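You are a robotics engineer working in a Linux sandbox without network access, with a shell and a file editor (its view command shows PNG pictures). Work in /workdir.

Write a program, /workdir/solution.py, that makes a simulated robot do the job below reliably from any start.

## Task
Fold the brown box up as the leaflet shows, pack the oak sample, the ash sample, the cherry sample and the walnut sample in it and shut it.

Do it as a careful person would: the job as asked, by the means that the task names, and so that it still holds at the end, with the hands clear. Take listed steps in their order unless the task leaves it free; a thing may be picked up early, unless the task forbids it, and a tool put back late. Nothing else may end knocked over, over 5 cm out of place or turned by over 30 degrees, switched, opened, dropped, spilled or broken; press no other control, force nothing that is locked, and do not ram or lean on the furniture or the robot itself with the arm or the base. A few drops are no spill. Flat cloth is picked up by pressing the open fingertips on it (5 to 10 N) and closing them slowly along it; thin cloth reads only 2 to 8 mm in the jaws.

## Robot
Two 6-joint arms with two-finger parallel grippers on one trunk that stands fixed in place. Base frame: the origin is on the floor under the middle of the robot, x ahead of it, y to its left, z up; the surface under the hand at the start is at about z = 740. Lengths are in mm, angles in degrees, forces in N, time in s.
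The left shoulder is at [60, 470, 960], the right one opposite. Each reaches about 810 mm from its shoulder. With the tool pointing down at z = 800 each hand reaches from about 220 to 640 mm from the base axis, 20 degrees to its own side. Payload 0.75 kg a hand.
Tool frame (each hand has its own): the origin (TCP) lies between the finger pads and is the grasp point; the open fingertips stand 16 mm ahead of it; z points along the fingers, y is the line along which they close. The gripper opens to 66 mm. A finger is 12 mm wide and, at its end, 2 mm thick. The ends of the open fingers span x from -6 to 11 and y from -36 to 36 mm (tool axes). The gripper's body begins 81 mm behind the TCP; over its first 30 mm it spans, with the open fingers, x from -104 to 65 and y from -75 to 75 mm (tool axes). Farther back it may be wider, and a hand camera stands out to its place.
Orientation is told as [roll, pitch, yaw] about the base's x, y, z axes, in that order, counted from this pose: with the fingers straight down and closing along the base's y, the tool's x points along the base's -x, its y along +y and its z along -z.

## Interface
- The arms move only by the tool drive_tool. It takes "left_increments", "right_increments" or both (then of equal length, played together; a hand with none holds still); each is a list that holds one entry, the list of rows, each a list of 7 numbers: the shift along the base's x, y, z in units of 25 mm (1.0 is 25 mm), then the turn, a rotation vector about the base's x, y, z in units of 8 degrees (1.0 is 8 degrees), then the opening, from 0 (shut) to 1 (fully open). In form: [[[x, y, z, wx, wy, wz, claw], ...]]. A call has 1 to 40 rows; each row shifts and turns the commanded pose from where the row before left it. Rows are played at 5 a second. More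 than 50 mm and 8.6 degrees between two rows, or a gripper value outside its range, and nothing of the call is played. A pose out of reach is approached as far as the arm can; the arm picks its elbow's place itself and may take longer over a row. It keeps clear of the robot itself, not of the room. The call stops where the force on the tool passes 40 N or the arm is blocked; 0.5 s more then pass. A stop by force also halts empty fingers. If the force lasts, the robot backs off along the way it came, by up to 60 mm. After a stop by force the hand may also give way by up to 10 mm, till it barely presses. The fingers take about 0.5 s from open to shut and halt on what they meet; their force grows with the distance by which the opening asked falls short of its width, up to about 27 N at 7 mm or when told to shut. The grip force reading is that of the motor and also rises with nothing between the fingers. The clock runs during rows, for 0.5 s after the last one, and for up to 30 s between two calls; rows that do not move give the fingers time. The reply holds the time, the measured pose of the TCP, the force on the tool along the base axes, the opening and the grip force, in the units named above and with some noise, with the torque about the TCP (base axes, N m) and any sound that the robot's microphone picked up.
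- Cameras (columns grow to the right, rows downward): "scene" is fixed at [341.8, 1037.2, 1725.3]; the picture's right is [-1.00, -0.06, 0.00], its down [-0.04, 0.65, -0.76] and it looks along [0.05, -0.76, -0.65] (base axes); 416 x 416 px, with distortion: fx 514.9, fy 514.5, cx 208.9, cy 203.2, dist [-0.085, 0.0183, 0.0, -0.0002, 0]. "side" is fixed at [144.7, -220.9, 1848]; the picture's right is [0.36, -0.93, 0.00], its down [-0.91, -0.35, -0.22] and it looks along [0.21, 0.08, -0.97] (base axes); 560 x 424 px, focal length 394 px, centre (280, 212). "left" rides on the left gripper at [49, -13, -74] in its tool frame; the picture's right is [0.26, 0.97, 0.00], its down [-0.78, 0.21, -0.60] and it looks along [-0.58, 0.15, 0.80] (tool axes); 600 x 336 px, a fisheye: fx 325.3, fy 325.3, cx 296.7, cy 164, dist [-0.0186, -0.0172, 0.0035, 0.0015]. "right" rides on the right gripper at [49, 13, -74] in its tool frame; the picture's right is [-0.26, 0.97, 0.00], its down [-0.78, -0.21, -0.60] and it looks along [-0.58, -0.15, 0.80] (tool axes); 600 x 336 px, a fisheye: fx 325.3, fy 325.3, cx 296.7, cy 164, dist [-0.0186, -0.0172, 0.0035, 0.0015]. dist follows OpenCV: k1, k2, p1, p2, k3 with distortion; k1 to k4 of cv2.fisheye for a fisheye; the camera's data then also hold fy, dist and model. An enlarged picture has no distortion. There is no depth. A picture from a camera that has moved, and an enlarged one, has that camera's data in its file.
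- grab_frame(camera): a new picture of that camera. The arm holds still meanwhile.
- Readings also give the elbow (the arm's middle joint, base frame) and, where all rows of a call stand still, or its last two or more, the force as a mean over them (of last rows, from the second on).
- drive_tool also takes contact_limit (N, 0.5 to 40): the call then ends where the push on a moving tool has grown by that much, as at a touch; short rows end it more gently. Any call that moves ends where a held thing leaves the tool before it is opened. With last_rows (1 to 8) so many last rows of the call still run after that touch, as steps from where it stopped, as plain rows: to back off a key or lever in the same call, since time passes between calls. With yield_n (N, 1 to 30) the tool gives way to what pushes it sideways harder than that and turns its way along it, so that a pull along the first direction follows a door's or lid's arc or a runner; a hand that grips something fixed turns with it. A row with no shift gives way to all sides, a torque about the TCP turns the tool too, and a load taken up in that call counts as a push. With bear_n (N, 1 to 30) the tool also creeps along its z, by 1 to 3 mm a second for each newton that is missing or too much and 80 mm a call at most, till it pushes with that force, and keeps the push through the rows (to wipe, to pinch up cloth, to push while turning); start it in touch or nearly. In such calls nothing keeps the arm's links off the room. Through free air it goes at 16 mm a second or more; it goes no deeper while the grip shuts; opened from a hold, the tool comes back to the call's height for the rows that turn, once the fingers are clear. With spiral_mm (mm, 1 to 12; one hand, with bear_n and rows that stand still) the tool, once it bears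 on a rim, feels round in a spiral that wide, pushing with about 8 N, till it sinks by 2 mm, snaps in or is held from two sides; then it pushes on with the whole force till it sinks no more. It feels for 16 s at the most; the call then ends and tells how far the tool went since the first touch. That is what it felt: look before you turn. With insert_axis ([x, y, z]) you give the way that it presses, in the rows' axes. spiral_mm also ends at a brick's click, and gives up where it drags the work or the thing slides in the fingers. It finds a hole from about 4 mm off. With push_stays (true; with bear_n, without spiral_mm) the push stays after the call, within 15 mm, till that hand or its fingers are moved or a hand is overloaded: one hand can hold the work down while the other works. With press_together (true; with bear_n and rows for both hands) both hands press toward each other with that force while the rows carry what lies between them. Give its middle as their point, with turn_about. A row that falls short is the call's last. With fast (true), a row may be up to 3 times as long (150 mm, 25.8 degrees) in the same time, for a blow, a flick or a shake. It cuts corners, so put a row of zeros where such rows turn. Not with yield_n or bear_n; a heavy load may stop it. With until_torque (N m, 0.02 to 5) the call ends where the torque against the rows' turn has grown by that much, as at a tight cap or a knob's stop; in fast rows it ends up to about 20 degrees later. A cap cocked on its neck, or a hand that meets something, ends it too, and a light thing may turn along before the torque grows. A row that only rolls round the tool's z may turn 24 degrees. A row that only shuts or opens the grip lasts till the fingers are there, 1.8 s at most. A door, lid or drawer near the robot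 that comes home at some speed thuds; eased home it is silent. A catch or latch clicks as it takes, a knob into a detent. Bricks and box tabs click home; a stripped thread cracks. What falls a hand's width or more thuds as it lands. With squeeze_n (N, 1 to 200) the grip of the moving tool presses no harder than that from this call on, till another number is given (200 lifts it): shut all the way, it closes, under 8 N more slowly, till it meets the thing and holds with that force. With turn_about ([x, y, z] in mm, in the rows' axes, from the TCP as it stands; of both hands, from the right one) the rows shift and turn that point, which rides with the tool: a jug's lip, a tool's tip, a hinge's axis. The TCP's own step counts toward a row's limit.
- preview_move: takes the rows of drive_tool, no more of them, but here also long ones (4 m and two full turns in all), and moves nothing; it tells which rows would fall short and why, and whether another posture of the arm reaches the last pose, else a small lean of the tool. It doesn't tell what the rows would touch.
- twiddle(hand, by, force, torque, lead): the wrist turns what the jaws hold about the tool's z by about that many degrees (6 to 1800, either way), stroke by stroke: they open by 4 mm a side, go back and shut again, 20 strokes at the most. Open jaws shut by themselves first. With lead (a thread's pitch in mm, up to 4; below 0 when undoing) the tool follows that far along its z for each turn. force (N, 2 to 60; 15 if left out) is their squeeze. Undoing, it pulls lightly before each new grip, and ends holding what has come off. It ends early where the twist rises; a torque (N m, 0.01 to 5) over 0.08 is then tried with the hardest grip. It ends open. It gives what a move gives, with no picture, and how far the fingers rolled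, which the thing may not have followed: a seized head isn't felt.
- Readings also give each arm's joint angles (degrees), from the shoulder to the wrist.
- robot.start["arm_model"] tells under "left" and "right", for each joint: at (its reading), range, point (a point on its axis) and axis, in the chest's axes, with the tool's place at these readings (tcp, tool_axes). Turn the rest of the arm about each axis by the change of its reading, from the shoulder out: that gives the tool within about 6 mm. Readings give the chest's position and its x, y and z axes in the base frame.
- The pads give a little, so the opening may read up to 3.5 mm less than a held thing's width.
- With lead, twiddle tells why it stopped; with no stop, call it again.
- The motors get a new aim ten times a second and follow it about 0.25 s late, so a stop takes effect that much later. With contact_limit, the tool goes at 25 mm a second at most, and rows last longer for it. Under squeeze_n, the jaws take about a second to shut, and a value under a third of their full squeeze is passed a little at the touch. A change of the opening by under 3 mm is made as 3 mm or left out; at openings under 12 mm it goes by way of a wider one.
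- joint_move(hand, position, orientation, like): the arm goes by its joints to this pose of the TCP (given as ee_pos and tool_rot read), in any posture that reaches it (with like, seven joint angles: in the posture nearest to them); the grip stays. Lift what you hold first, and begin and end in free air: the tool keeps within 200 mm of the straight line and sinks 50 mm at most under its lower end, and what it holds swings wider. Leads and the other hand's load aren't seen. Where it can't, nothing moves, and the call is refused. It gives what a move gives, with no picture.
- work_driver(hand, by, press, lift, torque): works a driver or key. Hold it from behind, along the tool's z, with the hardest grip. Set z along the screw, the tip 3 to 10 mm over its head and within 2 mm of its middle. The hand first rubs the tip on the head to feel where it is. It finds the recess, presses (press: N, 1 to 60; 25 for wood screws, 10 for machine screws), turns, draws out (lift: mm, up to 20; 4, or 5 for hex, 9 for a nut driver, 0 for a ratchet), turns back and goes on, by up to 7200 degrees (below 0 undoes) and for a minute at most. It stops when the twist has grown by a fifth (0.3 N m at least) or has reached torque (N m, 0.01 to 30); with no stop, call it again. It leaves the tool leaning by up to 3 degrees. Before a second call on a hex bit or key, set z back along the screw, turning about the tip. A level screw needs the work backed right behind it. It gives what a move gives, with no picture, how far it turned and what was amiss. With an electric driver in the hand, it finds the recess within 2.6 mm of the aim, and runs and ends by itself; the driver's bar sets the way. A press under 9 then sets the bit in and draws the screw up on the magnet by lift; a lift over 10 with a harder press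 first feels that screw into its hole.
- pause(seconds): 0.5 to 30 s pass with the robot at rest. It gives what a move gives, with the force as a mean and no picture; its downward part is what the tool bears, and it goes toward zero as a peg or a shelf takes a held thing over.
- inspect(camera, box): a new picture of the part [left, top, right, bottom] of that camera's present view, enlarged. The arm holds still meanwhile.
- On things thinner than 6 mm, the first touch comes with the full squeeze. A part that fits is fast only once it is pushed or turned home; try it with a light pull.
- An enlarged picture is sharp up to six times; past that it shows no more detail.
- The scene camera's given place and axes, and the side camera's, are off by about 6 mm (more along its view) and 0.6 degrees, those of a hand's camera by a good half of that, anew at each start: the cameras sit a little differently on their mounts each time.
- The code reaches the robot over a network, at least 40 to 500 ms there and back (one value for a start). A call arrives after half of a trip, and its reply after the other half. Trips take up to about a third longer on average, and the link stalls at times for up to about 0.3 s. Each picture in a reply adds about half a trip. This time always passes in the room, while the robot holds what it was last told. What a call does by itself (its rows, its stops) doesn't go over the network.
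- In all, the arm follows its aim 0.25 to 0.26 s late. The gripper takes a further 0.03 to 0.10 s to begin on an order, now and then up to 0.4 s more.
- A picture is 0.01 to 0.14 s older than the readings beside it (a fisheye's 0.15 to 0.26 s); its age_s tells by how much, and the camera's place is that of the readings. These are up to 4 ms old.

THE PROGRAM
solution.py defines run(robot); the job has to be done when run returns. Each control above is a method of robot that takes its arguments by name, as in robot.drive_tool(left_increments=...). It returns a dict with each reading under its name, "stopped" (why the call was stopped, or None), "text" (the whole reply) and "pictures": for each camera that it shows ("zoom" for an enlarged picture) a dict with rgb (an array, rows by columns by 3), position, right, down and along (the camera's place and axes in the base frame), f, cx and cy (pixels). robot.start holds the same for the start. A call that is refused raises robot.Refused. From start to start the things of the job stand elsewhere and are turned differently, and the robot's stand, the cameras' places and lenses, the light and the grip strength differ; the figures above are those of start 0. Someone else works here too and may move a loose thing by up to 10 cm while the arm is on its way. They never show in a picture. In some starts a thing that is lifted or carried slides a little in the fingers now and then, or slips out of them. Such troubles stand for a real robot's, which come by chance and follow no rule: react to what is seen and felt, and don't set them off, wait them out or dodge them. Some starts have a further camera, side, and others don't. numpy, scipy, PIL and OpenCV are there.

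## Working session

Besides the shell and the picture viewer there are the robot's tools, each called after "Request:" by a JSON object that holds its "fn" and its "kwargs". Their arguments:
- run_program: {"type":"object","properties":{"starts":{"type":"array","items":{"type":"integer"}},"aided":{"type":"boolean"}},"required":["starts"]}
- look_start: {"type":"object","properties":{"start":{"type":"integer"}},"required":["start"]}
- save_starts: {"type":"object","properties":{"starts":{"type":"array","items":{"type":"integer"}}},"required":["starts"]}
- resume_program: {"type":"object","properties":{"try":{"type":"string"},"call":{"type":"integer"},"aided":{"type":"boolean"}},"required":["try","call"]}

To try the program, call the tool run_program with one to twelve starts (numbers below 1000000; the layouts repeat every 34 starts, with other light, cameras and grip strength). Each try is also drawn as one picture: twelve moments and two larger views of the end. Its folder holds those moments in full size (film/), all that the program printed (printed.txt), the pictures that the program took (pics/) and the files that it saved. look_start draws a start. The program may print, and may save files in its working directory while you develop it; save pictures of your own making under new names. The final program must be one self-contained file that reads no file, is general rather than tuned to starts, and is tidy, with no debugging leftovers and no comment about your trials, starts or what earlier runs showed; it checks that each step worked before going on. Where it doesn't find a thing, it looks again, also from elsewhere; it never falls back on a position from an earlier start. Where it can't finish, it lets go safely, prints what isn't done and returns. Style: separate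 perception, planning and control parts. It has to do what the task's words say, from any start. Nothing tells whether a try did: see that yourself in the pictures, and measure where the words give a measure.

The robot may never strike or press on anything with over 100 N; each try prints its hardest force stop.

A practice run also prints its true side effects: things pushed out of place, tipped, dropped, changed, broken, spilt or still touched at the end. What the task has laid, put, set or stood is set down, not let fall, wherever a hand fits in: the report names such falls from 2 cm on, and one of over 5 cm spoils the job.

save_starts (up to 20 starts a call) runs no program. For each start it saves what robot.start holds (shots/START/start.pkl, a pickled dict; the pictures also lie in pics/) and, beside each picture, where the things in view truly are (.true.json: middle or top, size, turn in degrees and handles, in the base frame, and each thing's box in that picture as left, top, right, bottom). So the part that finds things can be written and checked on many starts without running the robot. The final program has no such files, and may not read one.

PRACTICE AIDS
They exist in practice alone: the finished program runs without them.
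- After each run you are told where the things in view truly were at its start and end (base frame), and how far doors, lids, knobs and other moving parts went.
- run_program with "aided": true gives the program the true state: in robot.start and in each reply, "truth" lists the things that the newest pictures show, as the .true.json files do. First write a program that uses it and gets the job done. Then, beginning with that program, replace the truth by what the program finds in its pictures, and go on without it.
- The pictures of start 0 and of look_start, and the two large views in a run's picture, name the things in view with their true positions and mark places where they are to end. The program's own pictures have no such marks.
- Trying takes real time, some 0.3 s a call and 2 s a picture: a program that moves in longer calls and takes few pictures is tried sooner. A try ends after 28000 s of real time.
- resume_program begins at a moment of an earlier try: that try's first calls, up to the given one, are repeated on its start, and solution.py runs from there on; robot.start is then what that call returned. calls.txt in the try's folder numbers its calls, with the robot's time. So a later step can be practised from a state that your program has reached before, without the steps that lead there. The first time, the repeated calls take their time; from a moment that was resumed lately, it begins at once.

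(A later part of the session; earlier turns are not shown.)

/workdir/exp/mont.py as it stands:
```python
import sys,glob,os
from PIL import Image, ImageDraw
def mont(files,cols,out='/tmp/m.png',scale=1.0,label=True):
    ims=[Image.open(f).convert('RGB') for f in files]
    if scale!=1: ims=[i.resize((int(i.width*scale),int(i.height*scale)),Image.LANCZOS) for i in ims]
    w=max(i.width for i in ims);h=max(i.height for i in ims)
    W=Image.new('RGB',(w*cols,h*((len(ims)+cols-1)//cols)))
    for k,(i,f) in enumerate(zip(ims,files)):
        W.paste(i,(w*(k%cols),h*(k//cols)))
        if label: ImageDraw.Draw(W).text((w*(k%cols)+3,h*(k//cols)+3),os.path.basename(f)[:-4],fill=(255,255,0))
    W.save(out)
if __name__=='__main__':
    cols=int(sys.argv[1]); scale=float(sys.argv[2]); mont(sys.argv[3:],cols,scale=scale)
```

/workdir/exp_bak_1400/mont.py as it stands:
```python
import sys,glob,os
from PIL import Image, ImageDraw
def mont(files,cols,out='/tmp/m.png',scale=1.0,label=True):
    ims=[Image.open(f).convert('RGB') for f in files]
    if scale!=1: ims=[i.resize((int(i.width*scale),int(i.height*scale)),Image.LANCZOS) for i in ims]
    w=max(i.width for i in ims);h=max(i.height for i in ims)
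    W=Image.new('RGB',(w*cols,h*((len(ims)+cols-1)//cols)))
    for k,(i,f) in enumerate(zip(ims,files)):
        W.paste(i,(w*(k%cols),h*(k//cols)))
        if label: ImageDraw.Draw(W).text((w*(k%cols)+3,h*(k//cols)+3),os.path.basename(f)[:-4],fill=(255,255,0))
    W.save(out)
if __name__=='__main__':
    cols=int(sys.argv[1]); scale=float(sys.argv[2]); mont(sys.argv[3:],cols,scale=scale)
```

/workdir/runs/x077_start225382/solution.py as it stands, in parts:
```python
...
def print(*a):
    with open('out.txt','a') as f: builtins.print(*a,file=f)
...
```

Request:
{"fn": "resume_program", "kwargs": {"try": "094_start673208", "call": 181, "aided": true}}

```text
start 673208: the program ran to its end; ended at 578 s after 97 calls; force stops 1, the hardest at 40 N; side effects: none; picture: runs/096_start673208/film.png
truly, at the start (base frame, mm): brown box middle [433.0, -95.0, 741.0], turned 4.0 degrees; oak sample middle [307.0, 380.0, 750.0], turned 78.0 degrees; brown box inside top [433.0, -93.0, 743.0], turned 4.0 degrees; ash sample middle [304.0, -338.0, 750.0], turned -121.0 degrees; cherry sample middle [506.0, 308.0, 750.0], turned -62.0 degrees; walnut sample middle [547.0, -351.0, 750.0], turned 16.0 degrees; brown box left lid wing middle [317.0, 130.0, 741.0], turned to 0.0 degrees (shut 90.0, open 0.0); brown box left back ear middle [314.0, 14.0, 741.0], turned to 0.0 degrees (shut 90.0, open 0.0); brown box front wall middle [441.0, -211.0, 741.0], turned to -0.0 degrees (shut 90.0, open 0.0); brown box lid middle [418.0, 133.0, 741.0], turned to 0.0 degrees (shut 90.0, open 0.0); brown box wall top middle [443.0, -239.0, 741.0], turned to -0.0 degrees (shut 90.0, open 0.0); brown box back wall middle [426.0, 22.0, 741.0], turned to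 -0.0 degrees (shut 90.0, open 0.0); brown box left front ear middle [330.0, -219.0, 741.0], turned to -0.0 degrees (shut 90.0, open 0.0); brown box inner wall middle [445.0, -267.0, 741.0], turned to 0.0 degrees (shut 90.0, open 0.0); brown box left side middle [322.0, -102.0, 741.0], turned to 0.0 degrees (shut 90.0, open 0.0); brown box right front ear middle [552.0, -204.0, 741.0], turned to -0.0 degrees (shut 90.0, open 0.0)
truly, at the end (base frame, mm): brown box middle [379.0, -73.0, 741.0], turned -2.0 degrees; oak sample middle [307.0, 380.0, 750.0], turned 78.0 degrees; brown box inside top [379.0, -71.0, 743.0], turned -2.0 degrees; ash sample middle [304.0, -338.0, 750.0], turned -121.0 degrees; cherry sample middle [516.0, 336.0, 750.0], turned -17.0 degrees; walnut sample middle [547.0, -351.0, 750.0], turned 16.0 degrees; brown box back wall middle [382.0, 44.0, 742.0], turned to 0.3 degrees (shut 90.0, open 0.0); brown box inner wall middle [376.0, -170.0, 793.0], turned to 73.5 degrees (shut 90.0, open 0.0); brown box wall top middle [375.0, -195.0, 784.0], turned to 41.6 degrees (shut 90.0, open 0.0); brown box right back ear middle [474.0, 41.0, 766.0], turned to -6.2 degrees (shut 90.0, open 0.0); brown box left front ear middle [317.0, -162.0, 769.0], turned to 83.8 degrees (shut 90.0, open 0.0); brown box left back ear middle [289.0, 46.0, 766.0], turned to -8.8 degrees (shut 90.0, open 0.0); brown box front wall middle [376.0, -180.0, 761.0], turned to 52.0 degrees (shut 90.0, open 0.0); brown box right side middle [467.0, -75.0, 767.0], turned to 84.9 degrees (shut 90.0, open 0.0); brown box left side middle [290.0, -70.0, 767.0], turned to 85.4 degrees (shut 90.0, open 0.0); brown box right front ear middle [436.0, -165.0, 769.0], turned to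 85.2 degrees (shut 90.0, open 0.0)
truly, parts that move: brown box left lid wing turns from 90 (shut) to 0 (open) degrees: 0 at the start, 0 to 0.3 on the way, 0.3 at the end; brown box left back ear turns from 90 (shut) to 0 (open) degrees: 0 at the start, -24.1 to 0.2 on the way, -8.8 at the end; brown box front wall turns from 90 (shut) to 0 (open) degrees: -0 at the start, -0.2 to 90.7 on the way, 52 at the end; brown box lid turns from 90 (shut) to 0 (open) degrees: 0 at the start, -0.7 to 0 on the way, -0.6 at the end; brown box wall top turns from 90 (shut) to 0 (open) degrees: -0 at the start, -0 to 104.8 on the way, 41.6 at the end; brown box back wall turns from 90 (shut) to 0 (open) degrees: -0 at the start, -0 to 6.1 on the way, 0.3 at the end; brown box left front ear turns from 90 (shut) to 0 (open) degrees: -0 at the start, -24.2 to 141.6 on the way, 83.8 at the end; brown box inner wall turns from 90 (shut) to 0 (open) degrees: 0 at the start, -1.5 to 128.6 on the way, 73.5 at the end
```

```bash
cd /workdir; cp solution_run94.py solution.py; d=$(ls -d runs/096*); grep "MODE\|ROLLED\|TROUBLE\|roll_front\|_pinch\|fitting\|STOP" $d/out.txt | sed 's/rbe=[-0-9]* //; s/lbe=[-0-9]* //' | cut -c1-150 | tail -60
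```

```text
435 settle<roll_front R[1 -139 29] e[1 1 1] F[2 1 -4] w66 wt=39 iw=75 fw=45 rfe=84 lfe=82 rs=85 ls=86 B(-3,1,-0)  
437 roll_front R[-1 -118 28] e[-1 7 2] F[-1 -2 -0] w66 iw=75 wt=39 fw=50 lfe=83 rfe=84 rs=85 ls=85 B(-3,1,-0)  
439 roll_front R[-2 -107 38] e[-2 5 1] F[-1 -1 -4] w66 iw=72 wt=39 fw=69 lfe=86 rfe=86 rs=84 ls=84 B(-3,1,-0)  
440 roll_front R[-3 -98 41] e[-3 4 -0] F[-0 -3 -3] w66 wt=38 iw=71 fw=83 lfe=88 rfe=88 rs=84 ls=84 B(-3,1,-0)  
441 roll_front R[-2 -93 43] e[-2 3 1] F[-4 -6 2] w66 wt=38 iw=71 fw=89 lfe=91 rfe=91 rs=84 ls=84 B(-3,1,-0)  
442 roll_front R[2 -93 40] e[2 0 0] F[0 -2 1] w60 wt=38 iw=71 fw=89 rfe=91 lfe=91 rs=84 ls=84 B(-3,1,-0)  
445 roll_front R[2 -96 38] e[2 -3 -2] F[-2 -3 -4] w53 wt=38 iw=71 fw=85 rfe=89 lfe=89 rs=84 ls=84 B(-3,1,-0)  
448 roll_front R[-2 -98 34] e[-2 -5 -5] F[-3 -5 2] w50 iw=72 wt=39 fw=82 lfe=91 rfe=91 rs=84 ls=84 B(-3,1,-0)  
450 roll_front R[-3 -98 32] e[-3 -5 -7] F[-3 -4 3] w45 iw=82 wt=42 fw=84 lfe=89 rfe=89 rs=86 ls=86 B(-3,1,-0)  
451 roll_front R[-2 -97 28] e[-2 -4 -6] F[-3 -4 3] w42 iw=85 wt=45 fw=85 lfe=89 rfe=89 ls=86 rs=86 B(-3,1,-0)  
453 roll_front R[-2 -95 21] e[-2 -2 -5] F[0 1 3] w35 iw=90 wt=51 fw=88 lfe=89 rfe=89 ls=86 rs=86 B(-3,1,-0)  
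455 roll_front R[-1 -95 14] e[-1 -2 -4] F[0 2 1] w29 iw=100 fw=89 wt=54 lfe=89 rfe=89 rs=87 ls=87 B(-3,1,-0)  
STOP stopped in row 3 (right hand): the held thing left the tool; the commanded pose is now the measured one []
459 roll_front R[-1 -94 12] e[-1 -1 -1] F[-2 -2 2] w17 iw=108 fw=89 wt=60 lfe=90 rfe=90 rs=88 ls=88 B(-3,1,-0)  
461 _pinch<roll_front R[-2 -83 9] e[-2 -2 -2] F[-6 -7 3] w24 iw=102 fw=90 wt=61 lfe=90 rfe=90 rs=87 ls=88 B(-3,1,-0)  
462 _pinch<roll_front R[-0 -90 7] e[-0 -2 -4] F[4 5 -4] w10 iw=114 fw=90 wt=66 lfe=90 rfe=90 rs=88 ls=88 B(-3,1,-0)  
464 _pinch<roll_front R[-0 -83 6] e[-0 1 -3] F[4 5 5] w9 iw=114 fw=90 wt=66 lfe=90 rfe=90 rs=88 ls=88 B(-3,1,-0)  
466 _pinch<roll_front R[-0 -83 5] e[-0 1 -4] F[-0 -3 14] w12 fw=90 iw=113 wt=67 lfe=90 rfe=90 rs=88 ls=88 B(-3,1,-0)  
467 _pinch<roll_front R[-1 -83 3] e[-1 1 -6] F[-2 -4 11] w16 fw=90 iw=112 wt=68 lfe=90 rfe=90 rs=88 ls=88 B(-3,1,-0)  
469 _pinch<roll_front R[-0 -84 1] e[-0 -1 -8] F[0 -0 10] w20 fw=90 iw=112 wt=68 lfe=90 rfe=90 rs=88 ls=88 B(-3,1,-0)  
472 _pinch<roll_front R[-0 -86 6] e[-0 -5 -5] F[2 0 -4] w17 iw=111 fw=90 wt=62 lfe=91 rfe=91 rs=88 ls=88 B(-3,1,-0)  
474 grip<_pinch R[-0 -83 8] e[-0 -2 -3] F[3 5 -4] w35 iw=96 fw=88 wt=59 lfe=89 rfe=89 rs=88 ls=88 B(-3,1,-0)  
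475 lift<_pinch R[0 -82 69] e[0 -1 -2] F[-1 0 -3] w35 iw=74 wt=42 fw=52 lfe=84 rfe=85 rs=85 ls=86 B(-3,1,-0)  
478 see_front<roll_front R[-56 -110 120] e[0 -0 -1] F[3 4 -1] w66 iw=74 wt=42 lfe=84 rs=85 ls=86 fw=52 B(-3,1,-0)  
  fitting [{'front': 50, 'top': 60, 'inner': 50}, {'front': 50, 'top': 60, 'inner': 50}] margin -12371 | iw=74 wt=42 lfe=84 rs=85 ls=86 fw=52
TROUBLE the front stays at only 50 degrees
MODE 1
  fitting [{'front': 45, 'top': 60, 'inner': 50}, {'front': 50, 'top': 60, 'inner': 50}] margin -3969 | iw=74 wt=42 lfe=84 fw=52
  fitting [{'front': 45, 'top': 60, 'inner': 50}, {'front': 50, 'top': 60, 'inner': 50}] margin -3969 | iw=74 wt=42 lfe=84 fw=52
  fitting [{'front': 45, 'top': 60, 'inner': 50}, {'front': 50, 'top': 60, 'inner': 50}] margin -3969 | iw=74 wt=42 lfe=84 fw=52
517 see_front<roll_front R[-53 -111 118] e[3 -1 -3] F[1 -0 2] w66 iw=74 wt=42 lfe=84 rs=85 ls=85 fw=52 B(-3,0,-1)  
  fitting [{'front': 50, 'top': 60, 'inner': 50}, {'front': 50, 'top': 60, 'inner': 50}] margin -12622 | iw=74 wt=42 lfe=84 rs=85 ls=85 fw=52
520 roll_front R[1 -160 111] e[1 -2 -1] F[5 1 -1] w66 iw=74 wt=42 rs=85 ls=85 fw=52 rfe=85 lfe=84 B(-3,0,-1)  
522 roll_front R[-1 -133 34] e[-1 1 -1] F[-3 -2 0] w66 wt=42 iw=74 fw=52 lfe=84 rfe=85 rs=85 ls=85 B(-3,0,-1)  
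524 roll_front R[-2 -114 33] e[-2 6 1] F[-3 -2 0] w66 iw=73 wt=40 fw=58 lfe=85 rfe=85 rs=85 ls=85 B(-3,0,-1)  
526 roll_front R[-3 -106 37] e[-3 6 0] F[0 -2 -5] w66 iw=72 wt=39 fw=70 lfe=87 rfe=87 rs=85 ls=85 B(-3,0,-1)  
527 roll_front R[-4 -97 41] e[-4 4 -0] F[-0 -4 -4] w66 wt=39 iw=72 fw=84 lfe=89 rfe=89 rs=84 ls=84 B(-3,0,-1)  
528 roll_front R[-5 -92 43] e[-5 3 0] F[-3 -5 -0] w66 wt=39 iw=72 fw=91 lfe=93 rfe=93 rs=84 ls=84 B(-3,0,-1)  
529 roll_front R[0 -93 39] e[0 -0 -0] F[-1 -2 2] w60 wt=39 iw=72 fw=89 rfe=91 lfe=91 rs=84 ls=84 B(-3,0,-1)  
532 roll_front R[-0 -95 39] e[-0 -2 -1] F[-1 -4 -4] w52 wt=39 iw=72 fw=87 rfe=89 lfe=89 rs=84 ls=84 B(-3,0,-1)  
535 roll_front R[-3 -99 34] e[-3 -5 -6] F[-4 -6 2] w49 iw=72 wt=40 fw=82 lfe=88 rfe=88 rs=84 ls=84 B(-2,0,-1)  
537 roll_front R[-4 -98 33] e[-4 -5 -6] F[-4 -6 2] w46 iw=81 wt=41 fw=84 lfe=89 rfe=89 ls=86 rs=86 B(-2,0,-1)  
539 roll_front R[-4 -96 29] e[-4 -3 -5] F[-4 -4 3] w43 iw=84 wt=45 fw=86 lfe=89 rfe=89 ls=86 rs=86 B(-2,0,-1)  
541 roll_front R[-2 -96 21] e[-2 -3 -4] F[1 0 2] w37 iw=88 wt=51 fw=88 lfe=89 rfe=89 ls=86 rs=86 B(-2,0,-1)  
STOP stopped in row 3 (right hand): the held thing left the tool; the commanded pose is now the measured one []
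545 roll_front R[-2 -95 13] e[-2 -2 -4] F[5 5 -2] w28 iw=101 fw=89 wt=53 lfe=89 rfe=89 rs=86 ls=86 B(-2,-1,-1)  
STOP stopped in row 3 (right hand): the held thing left the tool; the commanded pose is now the measured one []
549 roll_front R[-3 -94 12] e[-3 -1 -2] F[-4 -2 -0] w18 iw=108 fw=89 wt=59 lfe=90 rfe=90 rs=88 ls=88 B(-2,-1,-1)  
551 _pinch<roll_front R[-2 -83 10] e[-2 -2 -1] F[-5 -5 3] w25 iw=102 fw=89 wt=61 lfe=90 rfe=90 rs=87 ls=88 B(-2,-1,-1)  
552 _pinch<roll_front R[-1 -84 22] e[-1 -3 -4] F[5 4 -4] w24 iw=98 wt=57 fw=88 lfe=90 rfe=90 rs=87 ls=87 B(-2,-1,-1)  
554 _pinch<roll_front R[-1 -90 24] e[-1 -2 -2] F[3 3 -3] w9 wt=63 iw=117 fw=90 lfe=90 rfe=90 rs=88 ls=88 B(-2,-1,-1)  
557 _pinch<roll_front R[-4 -91 7] e[-4 -2 -14] F[4 5 10] w10 fw=90 iw=109 wt=71 lfe=90 rfe=90 rs=88 ls=88 B(-2,-1,-1)  
558 _pinch<roll_front R[-6 -91 2] e[-6 -3 -14] F[5 7 9] w9 fw=90 iw=108 wt=72 lfe=90 rfe=90 rs=88 ls=88 B(-2,-1,-1)  
560 _pinch<roll_front R[-6 -90 1] e[-6 -2 -10] F[2 4 18] w9 fw=90 iw=108 wt=72 lfe=90 rfe=90 rs=88 ls=88 B(-2,-1,-1)  
563 _pinch<roll_front R[-2 -87 8] e[-2 -3 -3] F[-5 -5 2] w18 iw=106 fw=90 wt=65 lfe=91 rfe=91 rs=88 ls=88 B(-2,-1,-1)  
564 grip<_pinch R[-1 -84 8] e[-1 0 -3] F[-2 -1 1] w35 iw=94 fw=88 wt=60 lfe=89 rfe=89 rs=88 ls=88 B(-2,-1,-1)  
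566 lift<_pinch R[-1 -84 68] e[-1 1 -3] F[-0 1 -4] w35 iw=74 wt=42 fw=52 lfe=84 rfe=85 rs=85 ls=86 B(-2,-1,-1)  
568 see_front<roll_front R[-57 -111 119] e[-1 -1 -2] F[3 3 -0] w66 iw=74 wt=42 lfe=84 rs=85 ls=86 fw=52 B(-2,-1,-1)  
  fitting [{'front': 45, 'top': 60, 'inner': 50}, {'front': 50, 'top': 60, 'inner': 50}] margin -12688 | iw=74 wt=42 lfe=84 rs=85 ls=86 fw=52
TROUBLE the front stays at only 45 degrees
```

```bash
cd /workdir; cmp solution.py runs/094_start964001/solution.py && echo same; cat src/00_head.py; grep -n "open(\|truth\|pickle\|np.load\|imread\|imwrite" solution.py; grep -n "#" solution.py | grep -v "=====" | cut -c1-170; F=""; for s in 849552 27630 710787 659552 303902 537428 919196 71548 77733 604517 964001; do f=$(ls runs/094_start$s/film/11_*); python3 -c "
from PIL import Image
im=Image.open('$f'); im.save('/tmp/e_$s.png')"; F="$F /tmp/e_$s.png"; done; python3 exp/mont.py 4 0.9 $F
```

```text
same
"""Fold a roll-end mailer box from its flat blank, pack four wood samples in it and shut it.

Lengths are in mm, angles in degrees. The parts are: geometry, perception, planning, control and the job.
"""
import math
import re
from contextlib import suppress
from functools import partial

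import cv2
import numpy as np
from scipy.optimize import least_squares, linear_sum_assignment
from scipy.spatial.transform import Rotation


class Trouble(Exception):
    """A step did not come off."""


class Slipped(Trouble):
    """What a hand carried has left it."""
24:# Geometry
142:# What the front may look like when it is let go.
165:# The arms: waist, shoulder, elbow, forearm roll, wrist pitch, wrist roll.
208:# Perception
379:# With a larger share of table in the box's place, the box is not where it is thought to be.
632:# Planning
681:# Outermost points of the gripper with its cameras, in the tool's frame.
810:# How far the hand leans along a sample, and the opening that leaves room for its neighbours.
1012:# From this angle on, the lid's crease counts as bent.
1051:# Control
1259:# The job
```

View /tmp/m.png

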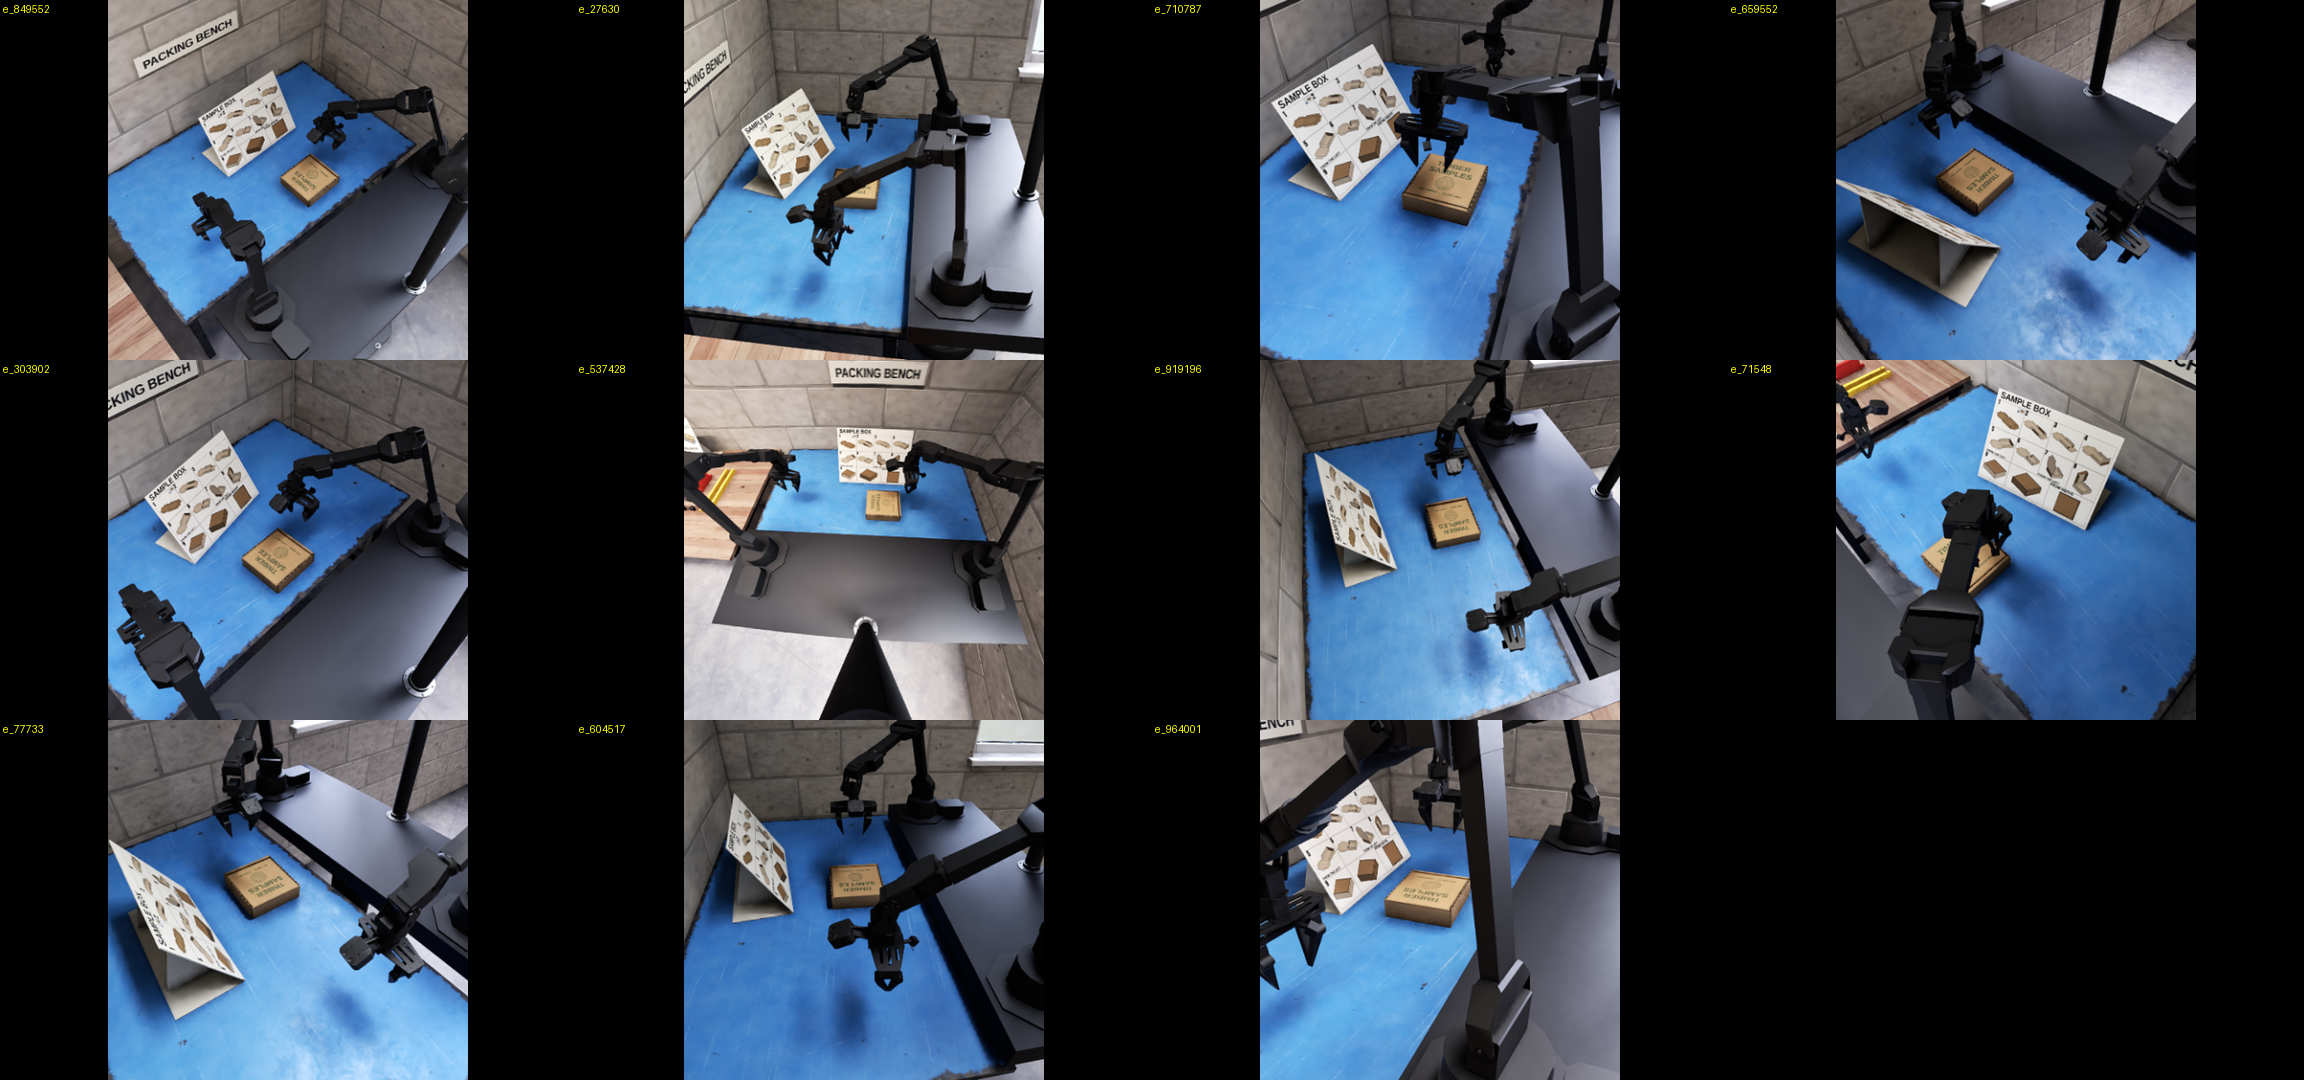

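View /workdir/runs/094_start710787/film.png

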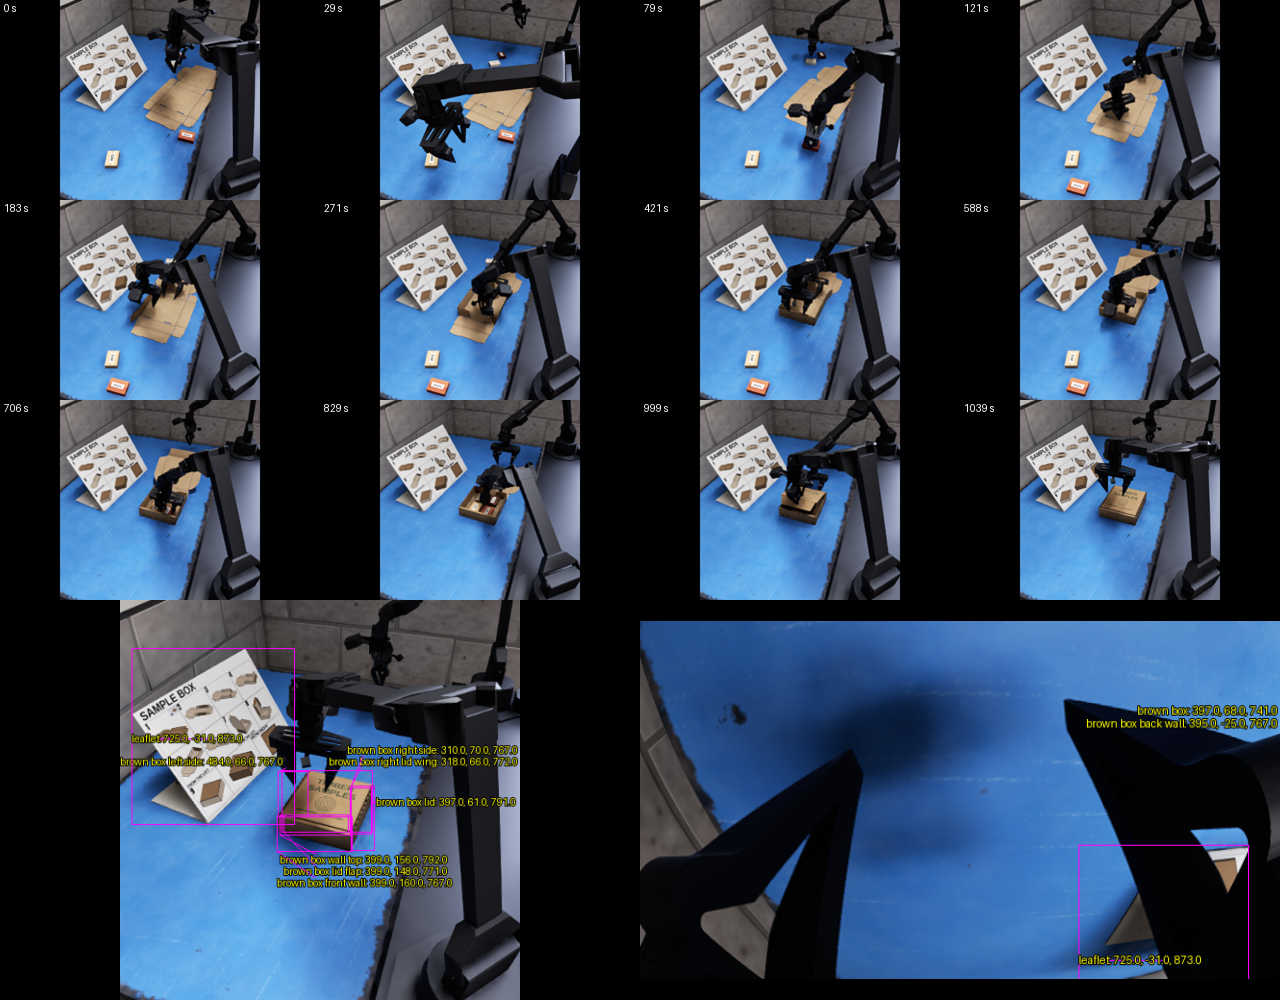

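```bash
cd /workdir; F=$(ls runs/094_start710787/pics/*_left.png | tail -9); python3 exp/mont.py 3 0.8 $F; python3 -c "import ast;ast.parse(open('solution.py').read());print('ok')"; cmp solution.py solution_run94.py
```

```text
ok
```

View /tmp/m.png

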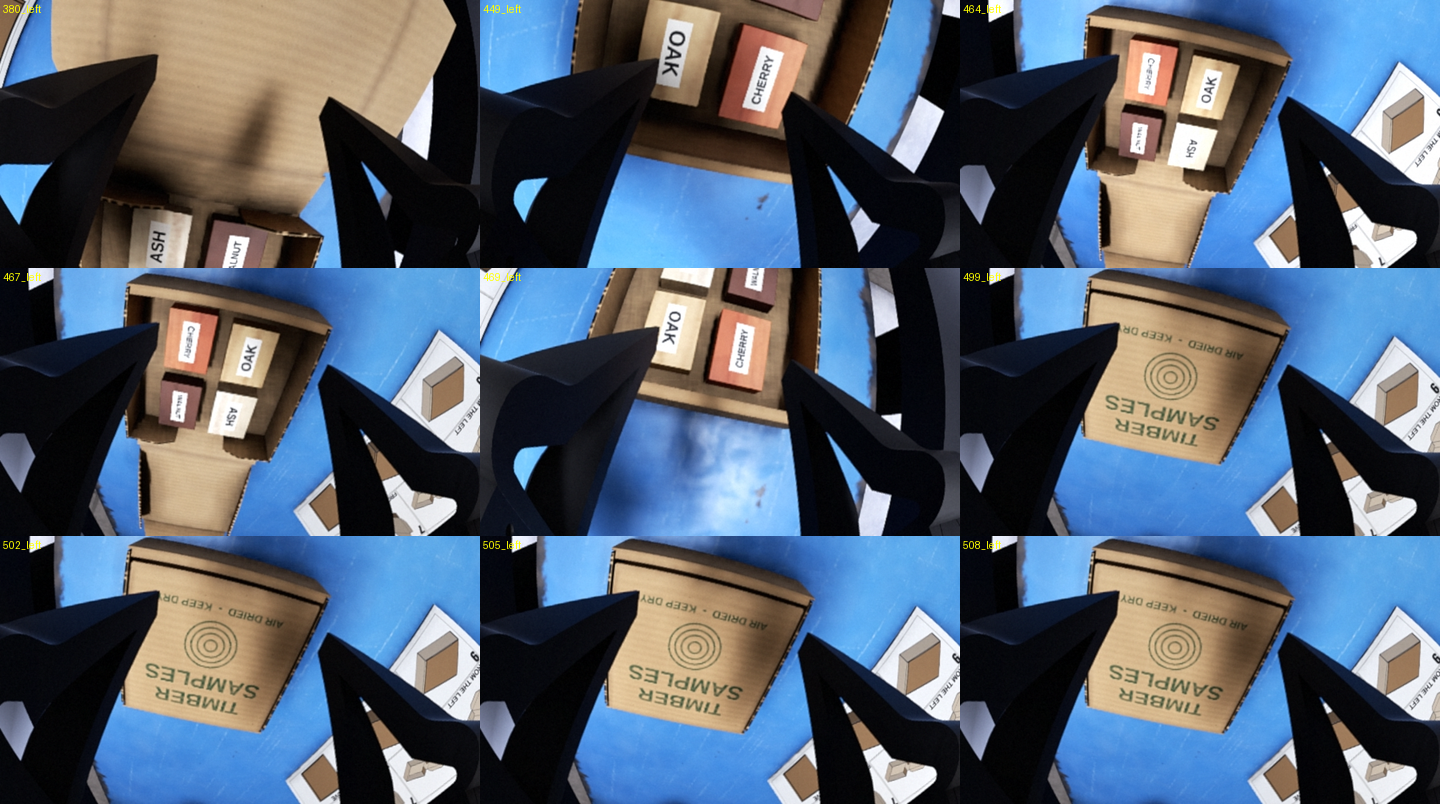

